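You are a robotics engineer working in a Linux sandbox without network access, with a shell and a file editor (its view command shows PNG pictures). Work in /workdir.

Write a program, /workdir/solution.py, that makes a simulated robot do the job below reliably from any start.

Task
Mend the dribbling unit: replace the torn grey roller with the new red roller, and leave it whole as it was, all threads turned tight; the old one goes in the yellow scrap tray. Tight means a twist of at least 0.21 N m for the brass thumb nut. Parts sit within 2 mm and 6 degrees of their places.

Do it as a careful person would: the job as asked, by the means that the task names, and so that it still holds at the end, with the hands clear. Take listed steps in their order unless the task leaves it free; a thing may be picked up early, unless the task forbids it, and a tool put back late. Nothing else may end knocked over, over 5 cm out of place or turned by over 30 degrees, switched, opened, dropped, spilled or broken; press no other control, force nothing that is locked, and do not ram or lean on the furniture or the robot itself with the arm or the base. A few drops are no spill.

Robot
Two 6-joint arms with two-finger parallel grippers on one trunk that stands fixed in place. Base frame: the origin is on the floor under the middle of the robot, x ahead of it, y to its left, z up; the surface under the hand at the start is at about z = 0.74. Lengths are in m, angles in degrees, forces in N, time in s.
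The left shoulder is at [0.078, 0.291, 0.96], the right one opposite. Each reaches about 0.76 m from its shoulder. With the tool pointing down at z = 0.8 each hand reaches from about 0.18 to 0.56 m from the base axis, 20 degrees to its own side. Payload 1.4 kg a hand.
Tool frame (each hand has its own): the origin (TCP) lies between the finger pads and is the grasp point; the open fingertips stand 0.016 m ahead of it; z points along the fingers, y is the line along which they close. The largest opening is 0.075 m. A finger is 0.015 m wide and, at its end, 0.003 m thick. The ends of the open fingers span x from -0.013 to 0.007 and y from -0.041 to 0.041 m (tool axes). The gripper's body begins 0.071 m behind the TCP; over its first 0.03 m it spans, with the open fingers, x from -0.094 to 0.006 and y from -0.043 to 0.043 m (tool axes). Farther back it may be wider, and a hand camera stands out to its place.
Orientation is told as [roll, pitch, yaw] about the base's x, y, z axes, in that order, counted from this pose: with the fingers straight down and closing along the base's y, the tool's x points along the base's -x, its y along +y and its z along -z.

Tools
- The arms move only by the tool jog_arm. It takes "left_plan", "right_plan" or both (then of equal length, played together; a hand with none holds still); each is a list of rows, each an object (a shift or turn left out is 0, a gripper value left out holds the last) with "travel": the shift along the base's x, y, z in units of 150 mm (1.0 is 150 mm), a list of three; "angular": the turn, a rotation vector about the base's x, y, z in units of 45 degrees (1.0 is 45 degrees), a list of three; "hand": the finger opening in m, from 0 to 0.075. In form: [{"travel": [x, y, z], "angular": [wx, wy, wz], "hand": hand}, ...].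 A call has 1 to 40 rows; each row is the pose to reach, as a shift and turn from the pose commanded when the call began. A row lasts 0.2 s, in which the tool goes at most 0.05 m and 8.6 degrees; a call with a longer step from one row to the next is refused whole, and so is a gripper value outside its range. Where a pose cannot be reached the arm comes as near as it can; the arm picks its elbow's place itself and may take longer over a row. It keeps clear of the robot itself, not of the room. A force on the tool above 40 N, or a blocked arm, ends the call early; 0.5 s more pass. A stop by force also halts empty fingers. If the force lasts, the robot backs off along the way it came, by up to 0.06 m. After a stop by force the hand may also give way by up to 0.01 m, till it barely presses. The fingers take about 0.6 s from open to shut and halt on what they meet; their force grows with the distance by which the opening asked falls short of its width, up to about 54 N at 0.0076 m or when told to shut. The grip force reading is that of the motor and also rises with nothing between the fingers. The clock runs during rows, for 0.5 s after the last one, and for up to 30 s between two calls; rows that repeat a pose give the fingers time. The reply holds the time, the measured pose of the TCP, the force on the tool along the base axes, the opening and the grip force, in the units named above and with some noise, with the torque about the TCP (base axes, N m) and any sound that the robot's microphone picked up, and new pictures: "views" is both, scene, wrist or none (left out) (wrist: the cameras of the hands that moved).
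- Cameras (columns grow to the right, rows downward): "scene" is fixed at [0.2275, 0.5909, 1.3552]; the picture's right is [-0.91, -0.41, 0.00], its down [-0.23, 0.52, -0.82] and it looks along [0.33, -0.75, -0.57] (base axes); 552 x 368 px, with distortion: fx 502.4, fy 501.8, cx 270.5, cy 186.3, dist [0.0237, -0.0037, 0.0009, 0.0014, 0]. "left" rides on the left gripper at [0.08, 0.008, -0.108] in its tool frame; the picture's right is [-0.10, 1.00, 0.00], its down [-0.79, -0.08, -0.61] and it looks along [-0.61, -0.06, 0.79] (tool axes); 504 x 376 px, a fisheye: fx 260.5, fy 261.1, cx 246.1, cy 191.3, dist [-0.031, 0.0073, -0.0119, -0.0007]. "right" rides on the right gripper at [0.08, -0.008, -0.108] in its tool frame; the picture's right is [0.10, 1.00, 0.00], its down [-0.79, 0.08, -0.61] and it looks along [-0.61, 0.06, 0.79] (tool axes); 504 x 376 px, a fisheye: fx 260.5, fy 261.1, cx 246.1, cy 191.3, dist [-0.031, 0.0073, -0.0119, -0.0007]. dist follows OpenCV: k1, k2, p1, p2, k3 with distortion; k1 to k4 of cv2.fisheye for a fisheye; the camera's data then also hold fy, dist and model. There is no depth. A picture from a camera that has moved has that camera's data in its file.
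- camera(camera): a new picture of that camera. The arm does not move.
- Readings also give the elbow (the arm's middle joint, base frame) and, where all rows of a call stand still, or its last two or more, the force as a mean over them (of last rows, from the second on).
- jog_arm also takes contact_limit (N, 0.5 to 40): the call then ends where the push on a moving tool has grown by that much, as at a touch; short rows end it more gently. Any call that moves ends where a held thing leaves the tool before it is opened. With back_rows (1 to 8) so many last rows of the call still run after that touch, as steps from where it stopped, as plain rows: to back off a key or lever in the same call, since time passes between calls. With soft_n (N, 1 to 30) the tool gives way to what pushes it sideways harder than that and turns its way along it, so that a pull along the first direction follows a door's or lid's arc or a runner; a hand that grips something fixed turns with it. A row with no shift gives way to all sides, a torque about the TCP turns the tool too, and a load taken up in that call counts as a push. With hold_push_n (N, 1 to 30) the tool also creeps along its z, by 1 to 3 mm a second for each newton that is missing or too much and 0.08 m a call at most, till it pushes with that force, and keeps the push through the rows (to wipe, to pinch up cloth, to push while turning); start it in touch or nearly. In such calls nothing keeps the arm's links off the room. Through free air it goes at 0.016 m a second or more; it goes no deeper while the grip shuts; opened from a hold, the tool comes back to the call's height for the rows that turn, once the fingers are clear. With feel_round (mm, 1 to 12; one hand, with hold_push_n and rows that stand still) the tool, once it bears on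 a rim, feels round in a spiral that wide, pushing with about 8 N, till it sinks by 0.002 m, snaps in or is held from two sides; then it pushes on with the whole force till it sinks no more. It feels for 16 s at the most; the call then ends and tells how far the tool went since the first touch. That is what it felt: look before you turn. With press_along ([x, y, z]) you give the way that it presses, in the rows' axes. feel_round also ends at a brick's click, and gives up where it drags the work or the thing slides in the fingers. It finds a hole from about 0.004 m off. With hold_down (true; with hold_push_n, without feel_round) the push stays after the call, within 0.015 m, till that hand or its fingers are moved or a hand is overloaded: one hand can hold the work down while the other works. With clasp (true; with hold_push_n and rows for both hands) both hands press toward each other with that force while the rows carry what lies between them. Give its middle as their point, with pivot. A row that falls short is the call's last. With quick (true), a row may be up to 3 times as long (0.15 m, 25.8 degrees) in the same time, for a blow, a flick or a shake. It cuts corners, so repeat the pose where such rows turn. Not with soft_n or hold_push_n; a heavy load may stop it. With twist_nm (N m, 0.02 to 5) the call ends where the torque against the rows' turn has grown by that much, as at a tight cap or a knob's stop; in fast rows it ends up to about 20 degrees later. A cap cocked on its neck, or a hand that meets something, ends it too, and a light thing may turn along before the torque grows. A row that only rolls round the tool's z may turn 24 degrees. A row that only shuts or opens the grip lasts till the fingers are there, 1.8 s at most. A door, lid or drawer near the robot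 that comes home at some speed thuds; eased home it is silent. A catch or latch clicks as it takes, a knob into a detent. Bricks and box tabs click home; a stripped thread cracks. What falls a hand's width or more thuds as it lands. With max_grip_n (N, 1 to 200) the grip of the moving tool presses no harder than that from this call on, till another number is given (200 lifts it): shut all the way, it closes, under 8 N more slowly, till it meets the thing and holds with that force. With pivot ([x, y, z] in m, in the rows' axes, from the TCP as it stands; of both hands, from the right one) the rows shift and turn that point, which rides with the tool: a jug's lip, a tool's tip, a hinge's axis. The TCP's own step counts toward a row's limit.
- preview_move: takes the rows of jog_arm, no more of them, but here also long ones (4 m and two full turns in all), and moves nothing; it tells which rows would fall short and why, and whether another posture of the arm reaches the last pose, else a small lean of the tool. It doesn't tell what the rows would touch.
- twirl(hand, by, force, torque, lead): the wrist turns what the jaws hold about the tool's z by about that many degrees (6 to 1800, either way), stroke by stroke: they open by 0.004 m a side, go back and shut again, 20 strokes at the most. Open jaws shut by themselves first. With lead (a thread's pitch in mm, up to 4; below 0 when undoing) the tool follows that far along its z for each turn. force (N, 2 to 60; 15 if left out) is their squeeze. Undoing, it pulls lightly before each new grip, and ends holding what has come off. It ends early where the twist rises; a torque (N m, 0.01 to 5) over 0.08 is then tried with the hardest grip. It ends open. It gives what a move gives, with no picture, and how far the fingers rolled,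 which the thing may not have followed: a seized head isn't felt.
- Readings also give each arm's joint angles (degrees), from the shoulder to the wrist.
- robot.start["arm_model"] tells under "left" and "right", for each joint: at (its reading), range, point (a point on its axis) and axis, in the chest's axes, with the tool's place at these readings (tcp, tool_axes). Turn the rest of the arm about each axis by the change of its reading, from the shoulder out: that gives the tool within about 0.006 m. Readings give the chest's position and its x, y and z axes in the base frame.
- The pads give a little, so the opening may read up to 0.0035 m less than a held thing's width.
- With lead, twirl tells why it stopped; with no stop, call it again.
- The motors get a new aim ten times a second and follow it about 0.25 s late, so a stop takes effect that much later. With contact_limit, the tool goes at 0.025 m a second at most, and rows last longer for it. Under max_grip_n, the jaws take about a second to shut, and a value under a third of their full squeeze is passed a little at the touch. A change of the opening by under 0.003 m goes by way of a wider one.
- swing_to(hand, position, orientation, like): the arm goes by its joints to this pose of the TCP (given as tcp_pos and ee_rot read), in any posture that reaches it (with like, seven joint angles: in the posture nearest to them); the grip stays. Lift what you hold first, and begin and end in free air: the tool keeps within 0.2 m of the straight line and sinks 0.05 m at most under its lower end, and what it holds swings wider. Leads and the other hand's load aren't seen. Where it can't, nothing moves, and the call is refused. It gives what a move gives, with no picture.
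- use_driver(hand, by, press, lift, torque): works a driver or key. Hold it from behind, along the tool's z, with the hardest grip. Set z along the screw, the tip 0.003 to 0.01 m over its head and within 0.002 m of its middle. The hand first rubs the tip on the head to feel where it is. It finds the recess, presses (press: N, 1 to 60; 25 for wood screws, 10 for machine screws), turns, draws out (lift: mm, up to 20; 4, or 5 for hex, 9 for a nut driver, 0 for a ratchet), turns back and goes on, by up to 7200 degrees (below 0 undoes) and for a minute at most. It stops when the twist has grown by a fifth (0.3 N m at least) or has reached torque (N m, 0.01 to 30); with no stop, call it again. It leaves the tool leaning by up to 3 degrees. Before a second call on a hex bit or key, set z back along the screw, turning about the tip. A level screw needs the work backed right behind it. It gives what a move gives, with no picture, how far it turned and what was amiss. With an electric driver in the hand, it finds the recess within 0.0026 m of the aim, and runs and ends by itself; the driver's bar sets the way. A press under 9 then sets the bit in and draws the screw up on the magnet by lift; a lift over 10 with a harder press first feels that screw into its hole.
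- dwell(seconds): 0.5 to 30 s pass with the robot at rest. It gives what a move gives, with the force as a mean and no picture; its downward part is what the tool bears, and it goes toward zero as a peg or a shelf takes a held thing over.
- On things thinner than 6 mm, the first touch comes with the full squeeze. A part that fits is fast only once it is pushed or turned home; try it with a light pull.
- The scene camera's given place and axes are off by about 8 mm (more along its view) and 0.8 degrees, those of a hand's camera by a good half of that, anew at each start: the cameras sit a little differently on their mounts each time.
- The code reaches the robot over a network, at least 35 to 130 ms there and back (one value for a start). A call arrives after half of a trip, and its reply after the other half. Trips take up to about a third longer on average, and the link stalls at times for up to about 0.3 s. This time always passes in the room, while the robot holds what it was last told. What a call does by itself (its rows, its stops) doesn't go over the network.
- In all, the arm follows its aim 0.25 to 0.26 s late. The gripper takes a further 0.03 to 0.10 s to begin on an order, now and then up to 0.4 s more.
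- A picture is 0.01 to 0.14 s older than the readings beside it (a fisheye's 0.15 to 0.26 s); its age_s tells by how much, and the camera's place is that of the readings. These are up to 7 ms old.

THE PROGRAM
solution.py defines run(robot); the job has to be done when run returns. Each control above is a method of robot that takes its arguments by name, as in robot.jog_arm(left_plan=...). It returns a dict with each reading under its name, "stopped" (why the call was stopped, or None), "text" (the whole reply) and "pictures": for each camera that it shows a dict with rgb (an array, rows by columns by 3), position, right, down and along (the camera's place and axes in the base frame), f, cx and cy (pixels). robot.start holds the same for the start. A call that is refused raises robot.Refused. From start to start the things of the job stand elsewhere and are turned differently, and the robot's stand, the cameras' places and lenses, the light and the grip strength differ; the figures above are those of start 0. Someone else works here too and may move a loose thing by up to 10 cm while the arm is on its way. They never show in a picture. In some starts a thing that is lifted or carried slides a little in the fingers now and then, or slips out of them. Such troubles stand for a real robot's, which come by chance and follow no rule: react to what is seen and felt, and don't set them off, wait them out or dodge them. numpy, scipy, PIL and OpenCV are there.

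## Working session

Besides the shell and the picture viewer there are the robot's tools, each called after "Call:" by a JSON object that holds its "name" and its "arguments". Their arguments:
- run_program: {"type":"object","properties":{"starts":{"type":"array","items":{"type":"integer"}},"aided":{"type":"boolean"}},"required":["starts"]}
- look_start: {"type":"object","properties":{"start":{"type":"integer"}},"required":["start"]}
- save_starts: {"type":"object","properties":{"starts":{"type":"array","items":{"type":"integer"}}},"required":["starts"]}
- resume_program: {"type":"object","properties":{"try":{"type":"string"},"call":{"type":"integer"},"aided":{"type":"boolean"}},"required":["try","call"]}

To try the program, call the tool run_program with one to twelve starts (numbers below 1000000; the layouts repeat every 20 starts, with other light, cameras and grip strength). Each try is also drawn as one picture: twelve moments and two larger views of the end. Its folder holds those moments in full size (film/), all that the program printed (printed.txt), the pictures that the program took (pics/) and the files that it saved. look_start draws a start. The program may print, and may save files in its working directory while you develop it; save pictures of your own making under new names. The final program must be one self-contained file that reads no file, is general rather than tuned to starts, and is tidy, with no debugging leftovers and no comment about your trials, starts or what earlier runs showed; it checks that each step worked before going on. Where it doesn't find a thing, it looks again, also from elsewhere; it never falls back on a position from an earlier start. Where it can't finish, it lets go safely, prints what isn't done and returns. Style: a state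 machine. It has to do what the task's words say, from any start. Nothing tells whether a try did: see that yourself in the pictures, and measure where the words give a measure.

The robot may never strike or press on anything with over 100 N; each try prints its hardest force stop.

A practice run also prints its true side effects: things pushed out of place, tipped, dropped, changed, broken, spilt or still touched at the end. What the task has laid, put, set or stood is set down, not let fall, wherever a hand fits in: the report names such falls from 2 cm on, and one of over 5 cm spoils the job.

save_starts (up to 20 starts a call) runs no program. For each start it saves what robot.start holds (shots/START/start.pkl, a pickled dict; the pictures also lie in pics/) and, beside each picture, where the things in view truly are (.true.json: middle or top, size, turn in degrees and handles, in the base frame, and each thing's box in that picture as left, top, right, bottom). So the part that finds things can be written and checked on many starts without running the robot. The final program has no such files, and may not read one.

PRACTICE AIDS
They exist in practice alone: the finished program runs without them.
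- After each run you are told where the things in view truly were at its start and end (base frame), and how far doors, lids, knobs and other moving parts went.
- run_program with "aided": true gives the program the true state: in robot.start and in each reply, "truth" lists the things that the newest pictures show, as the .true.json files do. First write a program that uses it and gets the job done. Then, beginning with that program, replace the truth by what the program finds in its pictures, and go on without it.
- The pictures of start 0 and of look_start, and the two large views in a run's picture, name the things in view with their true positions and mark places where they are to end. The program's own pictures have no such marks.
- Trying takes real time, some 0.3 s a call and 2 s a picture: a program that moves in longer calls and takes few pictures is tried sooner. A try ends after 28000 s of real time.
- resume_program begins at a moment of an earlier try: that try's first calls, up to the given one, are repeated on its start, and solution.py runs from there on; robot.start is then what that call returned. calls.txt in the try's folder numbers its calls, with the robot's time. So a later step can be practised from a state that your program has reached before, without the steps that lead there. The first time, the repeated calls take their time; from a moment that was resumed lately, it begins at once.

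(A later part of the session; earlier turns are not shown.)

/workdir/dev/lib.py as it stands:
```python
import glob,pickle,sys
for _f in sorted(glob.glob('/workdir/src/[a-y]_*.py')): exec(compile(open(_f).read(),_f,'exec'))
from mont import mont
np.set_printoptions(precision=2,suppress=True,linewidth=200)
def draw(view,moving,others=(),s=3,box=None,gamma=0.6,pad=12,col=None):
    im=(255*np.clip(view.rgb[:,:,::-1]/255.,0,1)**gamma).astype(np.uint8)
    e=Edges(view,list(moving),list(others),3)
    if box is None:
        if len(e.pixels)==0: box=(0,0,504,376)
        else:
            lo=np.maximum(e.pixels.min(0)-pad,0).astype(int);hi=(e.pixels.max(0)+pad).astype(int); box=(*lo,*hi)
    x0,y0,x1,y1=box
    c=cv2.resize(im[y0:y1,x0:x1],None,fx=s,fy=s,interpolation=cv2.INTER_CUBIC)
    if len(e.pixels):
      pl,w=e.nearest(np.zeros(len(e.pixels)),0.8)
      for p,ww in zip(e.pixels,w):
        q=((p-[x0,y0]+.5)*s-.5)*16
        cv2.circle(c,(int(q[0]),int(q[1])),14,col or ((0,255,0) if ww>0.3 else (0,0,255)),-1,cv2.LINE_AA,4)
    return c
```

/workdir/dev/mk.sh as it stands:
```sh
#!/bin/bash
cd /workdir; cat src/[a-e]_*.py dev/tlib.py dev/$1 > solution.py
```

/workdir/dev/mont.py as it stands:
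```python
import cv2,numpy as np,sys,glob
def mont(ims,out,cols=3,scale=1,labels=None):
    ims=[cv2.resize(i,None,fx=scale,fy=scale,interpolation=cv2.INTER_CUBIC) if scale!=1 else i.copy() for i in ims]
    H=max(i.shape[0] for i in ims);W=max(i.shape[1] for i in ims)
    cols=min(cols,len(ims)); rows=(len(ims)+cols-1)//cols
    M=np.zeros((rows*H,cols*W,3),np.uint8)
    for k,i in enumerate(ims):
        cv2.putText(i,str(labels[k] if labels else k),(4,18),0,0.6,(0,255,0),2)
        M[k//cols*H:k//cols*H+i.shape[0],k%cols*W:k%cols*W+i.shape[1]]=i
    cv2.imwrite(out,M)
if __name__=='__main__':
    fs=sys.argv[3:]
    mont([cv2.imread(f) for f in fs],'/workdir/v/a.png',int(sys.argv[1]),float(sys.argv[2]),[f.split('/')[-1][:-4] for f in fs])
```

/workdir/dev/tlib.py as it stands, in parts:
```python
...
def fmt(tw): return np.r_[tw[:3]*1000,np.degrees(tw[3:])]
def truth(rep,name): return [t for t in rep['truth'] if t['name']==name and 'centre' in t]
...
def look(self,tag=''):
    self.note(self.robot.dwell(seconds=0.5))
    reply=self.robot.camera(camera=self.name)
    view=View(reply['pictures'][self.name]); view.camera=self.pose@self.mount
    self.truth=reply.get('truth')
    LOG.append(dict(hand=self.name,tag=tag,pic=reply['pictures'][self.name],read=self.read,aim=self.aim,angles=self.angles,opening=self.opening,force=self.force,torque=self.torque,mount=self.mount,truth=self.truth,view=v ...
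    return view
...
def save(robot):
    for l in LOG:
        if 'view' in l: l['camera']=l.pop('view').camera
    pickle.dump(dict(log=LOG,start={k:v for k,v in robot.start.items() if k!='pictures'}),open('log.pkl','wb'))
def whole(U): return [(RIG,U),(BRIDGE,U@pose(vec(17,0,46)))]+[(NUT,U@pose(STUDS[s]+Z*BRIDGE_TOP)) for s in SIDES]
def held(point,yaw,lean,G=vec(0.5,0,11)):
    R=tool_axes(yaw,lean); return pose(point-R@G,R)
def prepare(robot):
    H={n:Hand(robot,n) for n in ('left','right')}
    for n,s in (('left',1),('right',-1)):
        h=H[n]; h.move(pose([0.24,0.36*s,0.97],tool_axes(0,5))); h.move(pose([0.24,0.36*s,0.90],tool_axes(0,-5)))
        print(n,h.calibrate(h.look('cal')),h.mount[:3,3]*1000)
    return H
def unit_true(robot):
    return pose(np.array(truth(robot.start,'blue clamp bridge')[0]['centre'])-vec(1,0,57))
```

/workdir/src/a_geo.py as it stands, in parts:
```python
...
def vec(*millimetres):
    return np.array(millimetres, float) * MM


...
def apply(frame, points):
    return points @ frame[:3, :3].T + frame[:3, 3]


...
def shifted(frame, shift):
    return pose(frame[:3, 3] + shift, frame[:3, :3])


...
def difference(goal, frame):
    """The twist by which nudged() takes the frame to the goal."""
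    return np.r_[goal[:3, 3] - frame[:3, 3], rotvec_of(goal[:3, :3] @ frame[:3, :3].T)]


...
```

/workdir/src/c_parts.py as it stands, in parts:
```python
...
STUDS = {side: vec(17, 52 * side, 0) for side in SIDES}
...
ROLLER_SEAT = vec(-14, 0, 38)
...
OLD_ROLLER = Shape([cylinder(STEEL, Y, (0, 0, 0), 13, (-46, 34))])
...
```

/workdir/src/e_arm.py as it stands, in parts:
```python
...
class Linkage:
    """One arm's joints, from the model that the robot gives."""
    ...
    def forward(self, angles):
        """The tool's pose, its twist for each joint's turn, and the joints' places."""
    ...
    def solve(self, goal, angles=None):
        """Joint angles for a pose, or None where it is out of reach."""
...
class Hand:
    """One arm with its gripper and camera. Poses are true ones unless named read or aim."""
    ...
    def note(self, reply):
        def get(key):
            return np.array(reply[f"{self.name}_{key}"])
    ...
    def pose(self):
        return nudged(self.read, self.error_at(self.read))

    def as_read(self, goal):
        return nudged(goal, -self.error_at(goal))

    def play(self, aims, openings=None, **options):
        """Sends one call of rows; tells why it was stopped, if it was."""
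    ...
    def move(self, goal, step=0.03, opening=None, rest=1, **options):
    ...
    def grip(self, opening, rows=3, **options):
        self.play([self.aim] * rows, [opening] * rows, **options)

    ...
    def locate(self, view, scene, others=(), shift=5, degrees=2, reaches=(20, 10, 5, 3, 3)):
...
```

```bash
cd /workdir/dev; head -2 ../runs/006_start2/printed.txt; tail -22 ../runs/006_start2/calls.txt | tr '\n' ';'; cat > an4.py <<'EOF'
from lib import *
np.set_printoptions(precision=2,suppress=True,linewidth=200,formatter={'float':lambda x:'%6.2f'%x})
for run in (2,6,7):
    D=pickle.load(open(f'../runs/006_start{run}/log.pkl','rb'))
    for h in ('left','right'):
        L=[l for l in D['log'] if l['hand']==h and 'true' in l and l['match']>0.5]
        if not L: continue
        lk=Linkage(D['start']['arm_model'][h],pose(D['start']['chest position']))
        E=np.array([difference(l['true'],l['read']) for l in L]); sc=np.r_[[1000]*3,[57.3]*3]
        Js=[lk.forward(l['angles'])[1] for l in L]
        print(run,h,len(L),'raw sd',(E*sc).std(0))
        W=np.r_[[1/0.3e-3]*3,[57.3/0.15]*3]
        def fit(feat,sig,name):
            A=np.array([feat(l,J) for l,J in zip(L,Js)]); Aw=(A*W[None,:,None]).reshape(-1,A.shape[2]); b=(E*W).ravel()
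            x=np.linalg.solve(Aw.T@Aw+np.diag(1/np.array(sig)**2),Aw.T@b); r=E-A@x
            print('   ',name,(r*sc).std(0),np.degrees(x[6:])); return r
        d=np.radians
        def gauge(l):
            p=l['read'][:3,3]-[.5,0,.8]; G=np.eye(6); G[:3,3:]=np.cross(np.eye(3),p).T; return G
        s0=[.002]*3+[d(.3)]*3
        fit(lambda l,J:np.c_[gauge(l),J],s0+[d(2)]*6,'offs')
        def lag(l): return lk.solve(l['aim'],l['angles'])-lk.solve(l['read'],l['angles'])
        r=fit(lambda l,J:np.c_[gauge(l),J,J*np.tanh(lag(l)/d(0.2))],s0+[d(2)]*6+[d(.5)]*6,'play')
        fit(lambda l,J:np.c_[gauge(l),J,J*np.tanh(lag(l)/d(0.2)),J*(l['angles']-np.mean([k['angles'] for k in L],0))],s0+[d(2)]*6+[d(.5)]*6+[0.02]*6,'gain')
        if h=='left' and run==2:
            for l,J,e in zip(L,Js,E): print(np.degrees(l['angles']),np.degrees(np.linalg.solve(J,e)),np.degrees(lag(l)))
EOF
python3 an4.py
```

```text
left 0.8891230049338708 [ 79.82   8.26 -111.81]
right 0.8727057157847936 [ 80.11  -6.71 -106.13]
217 264.7 s jog_arm;218 265.7 s jog_arm;219 266.7 s jog_arm;220 267.6 s jog_arm;221 268.6 s jog_arm;222 269.6 s jog_arm;223 270.6 s jog_arm;224 271.5 s jog_arm;225 272.5 s jog_arm;226 273.5 s jog_arm;227 274.5 s jog_arm;228 275.5 s jog_arm;229 276.4 s jog_arm;230 277.4 s jog_arm;231 278.4 s jog_arm;232 279.4 s jog_arm;233 280.4 s jog_arm;234 281.4 s jog_arm;235 282.4 s jog_arm;236 283.4 s jog_arm;237 284.3 s jog_arm;238 288.5 s jog_arm;2 left 24 raw sd [  1.29   1.05   0.86   0.45   0.64   0.27]
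    offs [  0.87   0.83   0.57   0.16   0.37   0.22] [ -0.29  -0.10   0.78  -0.20  -0.23   2.90]
    play [  0.84   0.84   0.38   0.14   0.34   0.18] [ -0.23   0.37   0.74  -0.59  -0.09   2.92   0.00  -0.08  -0.01  -0.01  -0.10  -0.10]
    gain [  0.80   0.85   0.34   0.14   0.36   0.16] [ -0.25   0.43   0.23  -0.05  -0.08   2.84   0.00  -0.08  -0.01  -0.01  -0.08  -0.06  -0.21  -0.08  -0.27  -0.79  -0.21  -0.16]
[ 32.20  32.50  85.90  36.90  90.50   2.40] [ -0.32   0.29  -0.65   1.31   0.22   2.31] [ -0.08   0.13   0.36  -0.77   0.34  -0.60]
[ 27.40  36.00  84.90  37.10  90.50   0.50] [ -0.39   0.02  -0.28   0.96  -0.01   2.17] [ -0.08   0.43  -0.19   0.34   0.16  -0.61]
[ 31.90  42.40  75.80  39.10 102.70  28.10] [ -0.43  -0.07   0.08   0.47   0.02   1.94] [ -0.06   0.46  -0.53   0.73   0.41   0.15]
[ 33.80  45.90  68.60  43.90  79.10 -28.70] [ -0.33   0.06  -0.04   0.71   0.81   2.34] [  0.03   0.41  -0.49   0.98  -0.59  -0.47]
[ 38.90  45.00  71.40  42.20 118.60  53.00] [ -0.42  -0.48   1.03  -0.48   0.14   1.79] [ -0.02   0.46  -0.54   0.83   0.46   0.67]
[ 24.90  38.30  85.50  30.20  67.40 -38.70] [ -0.26  -0.02  -0.17   1.01   0.26   2.17] [  0.09   0.21  -0.30   0.70  -0.31  -0.52]
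[ 38.80  42.00  75.20  36.40 107.50  32.10] [ -0.44  -0.41   0.89  -0.16  -0.11   1.77] [ -0.05   0.37  -0.51   0.79   0.37   0.62]
[ 35.10  56.70  47.00  54.80  90.70  -1.50] [ -0.02  -0.28   0.72  -0.01   0.65   2.20] [ -0.09   0.62  -0.84   0.85  -0.40  -0.35]
[ 21.80  32.10  92.80  28.20  71.80 -32.00] [ -0.46  -0.17   0.25   0.56   0.22   2.12] [ -0.06  -0.13  -0.14  -0.37  -0.73  -0.59]
[ 26.30  35.30  85.10  33.80  69.00 -40.20] [ -0.18  -0.09  -0.13   1.03   0.50   2.22] [  0.16   0.47  -0.28   0.40  -0.36  -0.15]
[ 28.50  39.70  81.50  36.60 100.90  26.70] [ -0.34  -0.07  -0.06   0.64   0.24   2.21] [  0.06   0.13   0.11   0.20   0.61   0.58]
[ 31.80  29.40  93.30  36.40 107.40  36.60] [ -0.74   1.30  -2.57   3.05  -0.57   1.91] [ -0.15  -0.13  -0.40   0.10   0.32   0.36]
[ 41.70  37.60  83.50  30.00 108.10  28.80] [ -0.19  -0.49   1.03  -0.20   0.13   1.94] [ -0.13   0.16   0.15  -0.75   0.35  -0.40]
[ 40.20  36.60  85.50  30.70 112.40  35.60] [ -0.08  -0.50   1.26  -0.56   0.12   1.75] [ -0.02  -0.10  -0.19   0.49   0.44   0.31]
[ 31.80  30.80  91.10  30.00  87.00  -7.40] [ -0.07   0.04  -0.09   0.94   0.47   2.28] [  0.04  -0.18  -0.13   0.26  -0.34  -0.30]
[ 35.40  26.30  99.10  26.00 110.50  33.30] [ -0.45  -0.08   0.14   0.50   0.03   1.93] [ -0.02  -0.13  -0.08   0.55   0.27   0.37]
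[ 30.20  39.00  79.30  33.30  74.00 -29.30] [  0.09   0.07  -0.30   1.04   0.89   2.39] [ -0.01   0.47  -0.52   0.80  -0.62  -0.54]
[ 26.80  30.70  97.50  27.50  81.70 -18.50] [ -0.24  -0.14   0.09   0.81   0.22   2.05] [  0.06  -0.49   0.56  -0.85   0.49   0.63]
[ 31.20  52.70  55.80  55.80  71.80 -52.80] [ -0.42   0.56  -0.92   1.31   0.51   2.30] [ -0.03   0.44  -0.47   0.62  -0.71  -0.43]
[ 34.90  37.60  84.40  26.80  84.00  -9.80] [ -0.35   0.30  -0.32   1.14   0.32   2.08] [  0.12  -0.69   0.41  -0.61   0.57   0.30]
[ 33.40  33.90  88.10  25.30  98.30  12.40] [ -0.08  -0.02   0.35   0.31   0.07   1.92] [ -0.10  -0.35   0.25   0.24   0.49   0.33]
[ 34.10  42.90  74.60  48.30 110.10  54.00] [ -0.22  -0.48   0.81  -0.23   0.20   1.89] [  0.05  -0.04   0.47  -0.16   0.50   0.22]
[ 40.50  41.60  79.60  35.00 108.50  33.70] [ -0.25  -0.44   1.27  -0.53   0.39   1.96] [ -0.10  -0.19  -0.07  -0.51  -0.51  -0.59]
[ 35.90  36.00  86.50  33.20 100.30  20.00] [ -0.25  -0.21   0.63   0.08   0.48   2.14] [ -0.02  -0.42   0.17  -0.30  -0.19  -0.53]
2 right 24 raw sd [  1.37   1.27   1.48   0.19   0.40   0.26]
    offs [  0.82   1.09   0.58   0.16   0.22   0.20] [ -0.37   0.28   0.07   3.38   1.47   1.05]
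    play [  0.71   0.76   0.29   0.20   0.19   0.15] [ -0.43   1.14  -0.74   3.46   1.38   1.14  -0.24  -0.08  -0.04  -0.12  -0.14  -0.04]
    gain [  0.69   0.68   0.27   0.20   0.20   0.16] [ -0.45   1.58  -1.74   3.68   1.38   1.14  -0.22  -0.08  -0.04  -0.06  -0.22  -0.05  -0.51   0.27   0.35  -0.37   0.31  -0.01]
6 left 24 raw sd [  1.44   1.15   0.71   0.63   1.43   0.28]
    offs [  0.98   0.75   0.65   0.18   0.52   0.18] [  0.27  -0.26   0.80  -2.28   0.27  -5.10]Traceback (most recent call last):
  File "/workdir/dev/an4.py", line 23, in <module>
    r=fit(lambda l,J:np.c_[gauge(l),J,J*np.tanh(lag(l)/d(0.2))],s0+[d(2)]*6+[d(.5)]*6,'play')
  File "/workdir/dev/an4.py", line 14, in fit
    A=np.array([feat(l,J) for l,J in zip(L,Js)]); Aw=(A*W[None,:,None]).reshape(-1,A.shape[2]); b=(E*W).ravel()
                ~~~~^^^^^
  File "/workdir/dev/an4.py", line 23, in <lambda>
    r=fit(lambda l,J:np.c_[gauge(l),J,J*np.tanh(lag(l)/d(0.2))],s0+[d(2)]*6+[d(.5)]*6,'play')
                                                ~~~^^^
  File "/workdir/dev/an4.py", line 22, in lag
    def lag(l): return lk.solve(l['aim'],l['angles'])-lk.solve(l['read'],l['angles'])
                       ~~~~~~~~~~~~~~~~~~~~~~~~~~~~~~^~~~~~~~~~~~~~~~~~~~~~~~~~~~~~~~
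TypeError: unsupported operand type(s) for -: 'NoneType' and 'float'
```

```bash
cd /workdir/dev; cat >> tlib.py <<'EOF'
def st(h,tag=''):
    print(tag,'t%.0f'%h.reply['clock'],'lag',fmt(difference(h.read,h.aim))[:3],'F',h.force,'T',h.torque,'o %.1f'%(h.opening*1000),h.squeeze,h.reply['stopped'] or '',[f'{k}: {v}' for k,v in h.reply.items() if not k.startswith(('left_','right_','chest','left joints','right joints')) and k not in('stopped','text','clock','truth','pictures')] or '')
def tr(rep,name): return [(t['centre'],t['yaw'],t['tilt']) for t in truth(rep,name)]
def arc(h,p0,p1,y0,y1,lean,deg=8.3):
    n=int(np.ceil(abs(y1-y0)/deg))
    return [h.as_read(held(p0+(p1-p0)*k/n,y0+(y1-y0)*k/n,lean)) for k in range(1,n+1)]
EOF
cat > p5.py <<'EOF'
def run(robot):
    H=prepare(robot); U=unit_true(robot); h=H['left']; old=[(OLD_ROLLER,U@pose(ROLLER_SEAT))]
    c=apply(U,STUDS[1]+Z*0.0655); d=c-h.linkage.points[0]; rad=np.degrees(np.arctan2(d[1],d[0])); lean=30
    h.move(held(c+Z*0.04,rad,lean),opening=0.0375); f=h.locate(h.look(),whole(U),old,8,3,(40,24,12,6,3,3)); print(f.match,fmt(h.offset))
    y0,y1=rad-50,rad+50
    h.move(held(c+Z*0.018,y0,lean)); f=h.locate(h.look(),whole(U),old); print(f.match,fmt(h.offset))
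    h.move(held(c,y0,lean),step=0.008); f=h.locate(h.look(),whole(U),old); print(f.match,fmt(h.offset),fmt(difference(h.pose,held(c,y0,lean))))
    for k in range(4):
        h.play([h.as_read(held(c,y0,lean))]*4,[0.02]*4); st(h,'grip')
        if k==0: h.look()
        A=arc(h,c,c,y0,y1,lean)
        for part in ([A[:3],A[3:6],A[6:]] if k==0 else [A]):
            h.play(part); st(h,'turn'); print(tr(h.reply,'brass thumb nut'))
        if k==0: h.look(); print(h.truth[:3])
        h.grip(0.0375); st(h,'open')
        if k in(0,3): f=h.locate(h.look(),whole(U),old); print(f.match,fmt(difference(h.pose,held(c,y1,lean))),tr({'truth':h.truth},'brass thumb nut'))
        h.play(arc(h,c,c,y1,y0,lean)); st(h,'back')
    save(robot)
EOF
./mk.sh p5.py
```

```text
(no output)
```

Call:
{"name": "run_program", "arguments": {"starts": [2], "aided": true}}

```text
start 2: the program ran to its end; ended at 72 s after 43 calls; force stops 0; side effects: none; picture: runs/007_start2/film.png
truly, at the start (base frame, m): new red roller middle [0.512, 0.177, 0.753], turned 9.0 degrees; blue clamp bridge middle [0.491, 0.05, 0.797], turned -90.0 degrees; brass thumb nut middle [0.507, 0.102, 0.803], turned -90.0 degrees; brass thumb nut middle [0.507, -0.002, 0.803], turned -90.0 degrees; torn grey roller middle [0.476, 0.05, 0.778], turned -90.0 degrees; yellow scrap tray top [0.5, -0.21, 0.744], turned -90.0 degrees; sponge middle [0.24, 0.27, 0.756]; yellow scrap tray middle [0.5, -0.21, 0.757], turned -90.0 degrees; orange ball middle [0.49, 0.4, 0.765], turned -90.0 degrees
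truly, at the end (base frame, m): new red roller middle [0.512, 0.177, 0.753], turned 9.0 degrees; blue clamp bridge middle [0.491, 0.05, 0.797], turned -90.0 degrees; brass thumb nut middle [0.507, 0.102, 0.804], turned -57.0 degrees; brass thumb nut middle [0.507, -0.002, 0.803], turned -90.0 degrees; torn grey roller middle [0.476, 0.05, 0.778], turned -90.0 degrees; leaflet middle [0.755, -0.008, 0.873], turned -95.0 degrees; orange ball middle [0.49, 0.4, 0.765], turned -90.0 degrees; sponge middle [0.24, 0.27, 0.756]; yellow scrap tray middle [0.5, -0.21, 0.757], turned -90.0 degrees; oil can middle [0.64, -0.45, 0.833], turned 60.0 degrees
3], -90.0, 0)]
turn t31 lag [ -3.74   1.06   2.06] F [ -3.50   2.70   4.60] T [  0.31   0.40  -0.07] o 26.8 54.2  
[([0.507, 0.102, 0.803], 7.0, 0), ([0.507, -0.002, 0.803], -90.0, 0)]
[{'name': 'new red roller', 'centre': [0.512, 0.177, 0.753], 'size': [0.108, 0.026, 0.026], 'yaw': 9.0, 'tilt': 0, 'foot_top_z': [0.74, 0.766]}, {'name': 'blue clamp bridge', 'centre': [0.491, 0.05, 0.797], 'size': [0.12, 0.056, 0.022], 'yaw': -90.0, 'tilt': 0, 'foot_top_z': [0.786, 0.808]}, {'name': 'brass thumb nut', 'centre': [0.507, 0.102, 0.803], 'size': [0.028, 0.027, 0.014], 'yaw': 8.0, 'tilt': 0, 'foot_top_z': [0.796, 0.81]}]
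open t35 lag [ -3.54   1.56   2.86] F [  0.00  -0.70   0.40] T [  0.04   0.00   0.00] o 37.8 0.0  
0.6282809009810535 [ -1.39   0.20   1.78   0.12  -1.35  -1.41] [([0.507, 0.102, 0.803], 8.0, 0), ([0.507, -0.002, 0.803], -90.0, 0)]
back t40 lag [  3.06   0.80   0.88] F [ -4.10   0.40   0.00] T [  0.00  -0.06   0.07] o 37.8 0.1  
grip t42 lag [  2.16   0.80   1.48] F [ -0.10  -0.70   1.40] T [  0.13  -0.13   0.07] o 26.3 54.4  
turn t45 lag [ -2.39  -1.60   1.58] F [ -4.10   2.40   1.90] T [ -0.16   0.21  -0.09] o 26.4 53.7  
[([0.507, 0.102, 0.803], 105.0, 0), ([0.507, -0.002, 0.803], -90.0, 0)]
open t47 lag [ -2.59  -0.60   1.68] F [  0.80  -0.80  -0.10] T [ -0.01  -0.01   0.06] o 37.5 0.1  
back t50 lag [  4.16   0.10   2.08] F [ -5.10   1.00  -0.40] T [  0.04  -0.04   0.03] o 37.5 0.0  
grip t51 lag [  1.66   0.20   1.68] F [ -5.20   1.60  -0.70] T [  0.03  -0.23   0.06] o 25.6 48.1  
turn t55 lag [ -2.89  -1.50   1.88] F [ -5.10   2.40   3.50] T [ -0.02   0.19  -0.07] o 25.5 47.5  
[([0.507, 0.102, 0.804], -157.0, 0), ([0.507, -0.002, 0.803], -90.0, 0)]
open t57 lag [ -1.59  -0.40   2.98] F [ -0.20  -0.30  -0.20] T [  0.00   0.01   0.02] o 38.0 0.1  
back t60 lag [  3.96   0.60   1.58] F [ -5.00   1.40   0.30] T [  0.00  -0.02   0.04] o 38.0 0.0  
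grip t62 lag [  1.46   0.50   0.98] F [  2.60  -1.40   3.10] T [  0.14   0.00   0.06] o 26.9 53.7  
turn t65 lag [ -2.39  -1.40   1.48] F [ -4.50   1.60   2.80] T [ -0.01   0.25  -0.08] o 26.3 53.4  
[([0.507, 0.102, 0.804], -58.0, 0), ([0.507, -0.002, 0.803], -90.0, 0)]
open t67 lag [ -2.99   0.10   1.38] F [ -0.30  -0.30   0.00] T [  0.02   0.05   0.01] o 37.6 0.2  
0.6320549002400014 [ -2.49   0.47   1.28  -0.28   0.96  -1.36] [([0.507, 0.102, 0.804], -57.0, 0), ([0.507, -0.002, 0.803], -90.0, 0)]
back t72 lag [  3.97   0.67   2.18] F [ -5.50   1.20   0.00] T [  0.00  -0.03   0.05] o 37.6 0.0
```

```bash
cd /workdir; head -12 runs/007_start2/printed.txt | cut -c1-200; python3 dev/mont.py 3 1.2 $(ls runs/007_start2/pics/*left.png | tail -6)
```

```text
left 0.8882609175203156 [ 79.81   8.26 -111.79]
right 0.8705053760331944 [ 80.10  -6.71 -106.13]
0.6421175694751029 [ -1.62   2.73   0.25  -0.81   0.98   2.21]
0.6339643345531629 [ -2.93   3.22   0.23   0.41   1.57   2.20]
0.6448136266802598 [ -2.79   3.33   0.64   0.44   1.65   2.11] [  0.01   1.37   2.16   0.29   0.28   0.34]
grip t26 lag [ -0.59   0.47   2.06] F [  3.80  -0.10   6.30] T [  0.14   0.22  -0.03] o 26.8 54.2  
turn t28 lag [ -1.79  -0.59   2.16] F [  1.00   1.80   6.40] T [ -0.06  -0.21  -0.03] o 26.8 54.9  
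[([0.507, 0.102, 0.803], -69.0, 0), ([0.507, -0.002, 0.803], -90.0, 0)]
turn t29 lag [ -2.01   0.38   1.96] F [ -1.20  -1.20   8.20] T [  0.17  -0.16  -0.08] o 26.8 54.7  
[([0.507, 0.102, 0.803], -46.0, 0), ([0.507, -0.002, 0.803], -90.0, 0)]
turn t31 lag [ -3.74   1.06   2.06] F [ -3.50   2.70   4.60] T [  0.31   0.40  -0.07] o 26.8 54.2  
[([0.507, 0.102, 0.803], 7.0, 0), ([0.507, -0.002, 0.803], -90.0, 0)]
```

View /workdir/v/a.png

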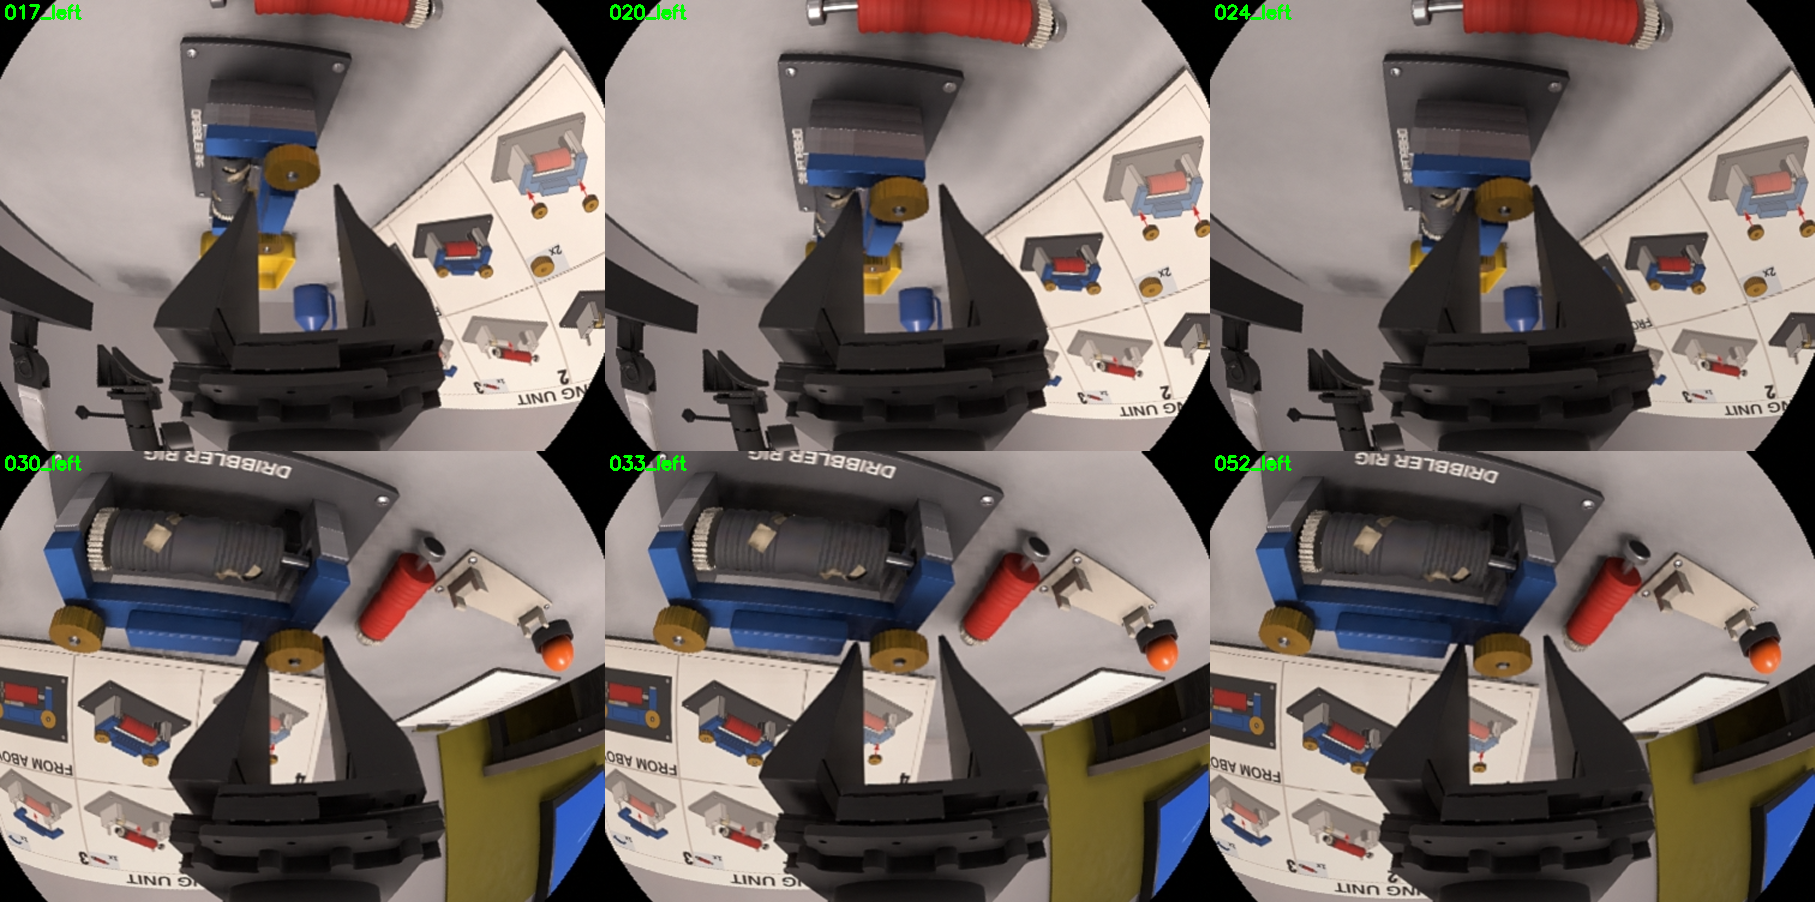

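```bash
cd /workdir/dev; mkdir -p ../ckpt; cat >> tlib.py <<'EOF'
class Counted:
    def __init__(s,robot,n=0): s.r=robot; s.n=n; s.start=robot.start; s.Refused=robot.Refused; s.t={}
    def __getattr__(s,k):
        f=getattr(s.r,k)
        def g(**kw):
            t=time.time(); r=f(**kw); s.n+=1; s.t[k]=s.t.get(k,0)+time.time()-t; return r
        return g
def ckpt(robot,name,H,**extra):
    pickle.dump((robot.n,{n:{k:v for k,v in h.__dict__.items() if k not in('robot','linkage')} for n,h in H.items()},{n:h.linkage.__dict__ for n,h in H.items()},extra),open(f'/workdir/ckpt/{name}.pkl','wb'))
    print('CKPT',name,robot.n,{k:round(v) for k,v in robot.t.items()})
def restore(robot,name):
    n,HH,LL,extra=pickle.load(open(f'/workdir/ckpt/{name}.pkl','rb')); robot=Counted(robot,n); H={}
    for k in HH:
        h=Hand.__new__(Hand); h.__dict__.update(HH[k]); h.robot=robot; h.linkage=Linkage.__new__(Linkage); h.linkage.__dict__.update(LL[k]); H[k]=h
    return robot,H,extra
EOF
cat > p6.py <<'EOF'
def run(robot):
    print(robot.start.keys())
    D=pickle.load(open('/workdir/runs/007_start2/log.pkl','rb')); S=pickle.load(open('/workdir/shots/2/start.pkl','rb'))
    now=robot.start; robot=Counted(robot,43); robot.start=S
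    H={n:Hand(robot,n) for n in ('left','right')}
    for n in H: H[n].note(now); H[n].aim=H[n].read; H[n].mount=[l for l in D['log'] if l['hand']==n][-1]['mount']
    H['right'].mount[:3,3]=vec(80.1,-6.71,-106.13)
    h=H['left']; U=pose([0.49,0.05,0.74]); old=[(OLD_ROLLER,U@pose(ROLLER_SEAT))]
    h.aim=shifted(h.read,-vec(3.97,0.67,2.18))
    c=apply(U,STUDS[1]+Z*0.0665); d=c-h.linkage.points[0]; rad=np.degrees(np.arctan2(d[1],d[0])); lean=30
    y0,y1=rad-50,rad+50
    f=h.locate(h.look(),whole(U),old); print(f.match,fmt(h.offset))
    y0,y1=rad-60,rad+60; back=arc(h,c,c,rad-50,y0,lean)
    for k in range(40):
        A=arc(h,c,c+Z*0.004,y0,y1,lean,15)
        rows=back+[back[-1]]*3+A; ops=[0.0375]*(len(back)+1)+[0.024]*(2+len(A))
        h.play(rows,ops,quick=True); st(h,str(k)); T=truth(h.reply,'brass thumb nut')[0]; print('     ',T['centre'],T['yaw'],T['tilt'],T['foot_top_z'],(h.pose[2,3]-held(c,y1,lean)[2,3])*1000)
        if T['centre'][2]>0.8205 or h.reply['stopped']: break
        if h.pose[2,3]-held(c,y1,lean)[2,3]>0.0035:
            z=h.read[2,3]; h.play([shifted(h.aim,Z*0.006)]*2); st(h,'  pull'); print('     ',(h.read[2,3]-z)*1000,tr(h.reply,'brass thumb nut')[0])
            if h.read[2,3]-z>0.003: break
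        c[2]=T['centre'][2]+0.0025
        back=[h.aim]*2+arc(h,c,c,y1,y0,lean,15)
    h.look()
    ckpt(robot,'off1',H,U=U,c=c,y1=y1)
    save(robot)
EOF
./mk.sh p6.py
```

```text
(no output)
```

Call:
{"name": "resume_program", "arguments": {"try": "007_start2", "call": 43, "aided": true}}

```text
start 2: the program ran to its end; ended at 83 s after 6 calls; force stops 0; side effects: drib nut is still touched; picture: runs/008_start2/film.png
truly, at the start (base frame, m): new red roller middle [0.512, 0.177, 0.753], turned 9.0 degrees; blue clamp bridge middle [0.491, 0.05, 0.797], turned -90.0 degrees; brass thumb nut middle [0.507, 0.102, 0.803], turned -90.0 degrees; brass thumb nut middle [0.507, -0.002, 0.803], turned -90.0 degrees; torn grey roller middle [0.476, 0.05, 0.778], turned -90.0 degrees; yellow scrap tray top [0.5, -0.21, 0.744], turned -90.0 degrees; sponge middle [0.24, 0.27, 0.756]; yellow scrap tray middle [0.5, -0.21, 0.757], turned -90.0 degrees; orange ball middle [0.49, 0.4, 0.765], turned -90.0 degrees
truly, at the end (base frame, m): new red roller middle [0.512, 0.177, 0.753], turned 9.0 degrees; blue clamp bridge middle [0.491, 0.05, 0.797], turned -90.0 degrees; brass thumb nut middle [0.507, 0.102, 0.805], turned 110.0 degrees; brass thumb nut middle [0.507, -0.002, 0.803], turned -90.0 degrees; torn grey roller middle [0.476, 0.05, 0.778], turned -90.0 degrees; yellow scrap tray top [0.5, -0.21, 0.744], turned -90.0 degrees; leaflet middle [0.755, -0.008, 0.873], turned -95.0 degrees; orange ball middle [0.49, 0.4, 0.765], turned -90.0 degrees; yellow scrap tray middle [0.5, -0.21, 0.757], turned -90.0 degrees; sponge middle [0.24, 0.27, 0.756]; oil can middle [0.64, -0.45, 0.833], turned 60.0 degrees
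dict_keys(['stopped', 'text', 'clock', 'left_tcp_pos', 'left_ee_rot', 'left_ft_force', 'left_torque', 'left_opening', 'left_grip_force', 'left_joint angles', 'left_elbow', 'right_tcp_pos', 'right_ee_rot', 'right_ft_force', 'right_torque', 'right_opening', 'right_grip_force', 'right_joint angles', 'right_elbow', "left joints allow a turn about the tool's z of", 'chest position', 'chest axes', 'truth', 'pictures', 'arm_model'])
0.6317283915714755 [ -2.70   3.33   0.09   0.16   1.64   2.24]
0 t76 lag [ -3.21   0.52  -1.59] F [ -3.50   1.50  -3.20] T [  0.15   0.12  -0.07] o 26.8 21.0  
      [0.507, 0.102, 0.804] 58.0 0 [0.797, 0.811] 2.414399660574884
1 t82 lag [  0.00   0.00   0.00] F [  3.00  -0.90  -0.10] T [  0.07   0.04   0.05] o 23.8 0.1 stopped in row 21 (left hand): the held thing left the tool; the commanded pose is now the measured one ['stopped in row 21 (left hand): the held thing left the tool; the commanded pose is now the measured one']
      [0.507, 0.102, 0.805] 110.0 0 [0.798, 0.812] 7.014399660574933
CKPT off1 49 {'dwell': 5, 'camera': 5, 'jog_arm': 28}
```

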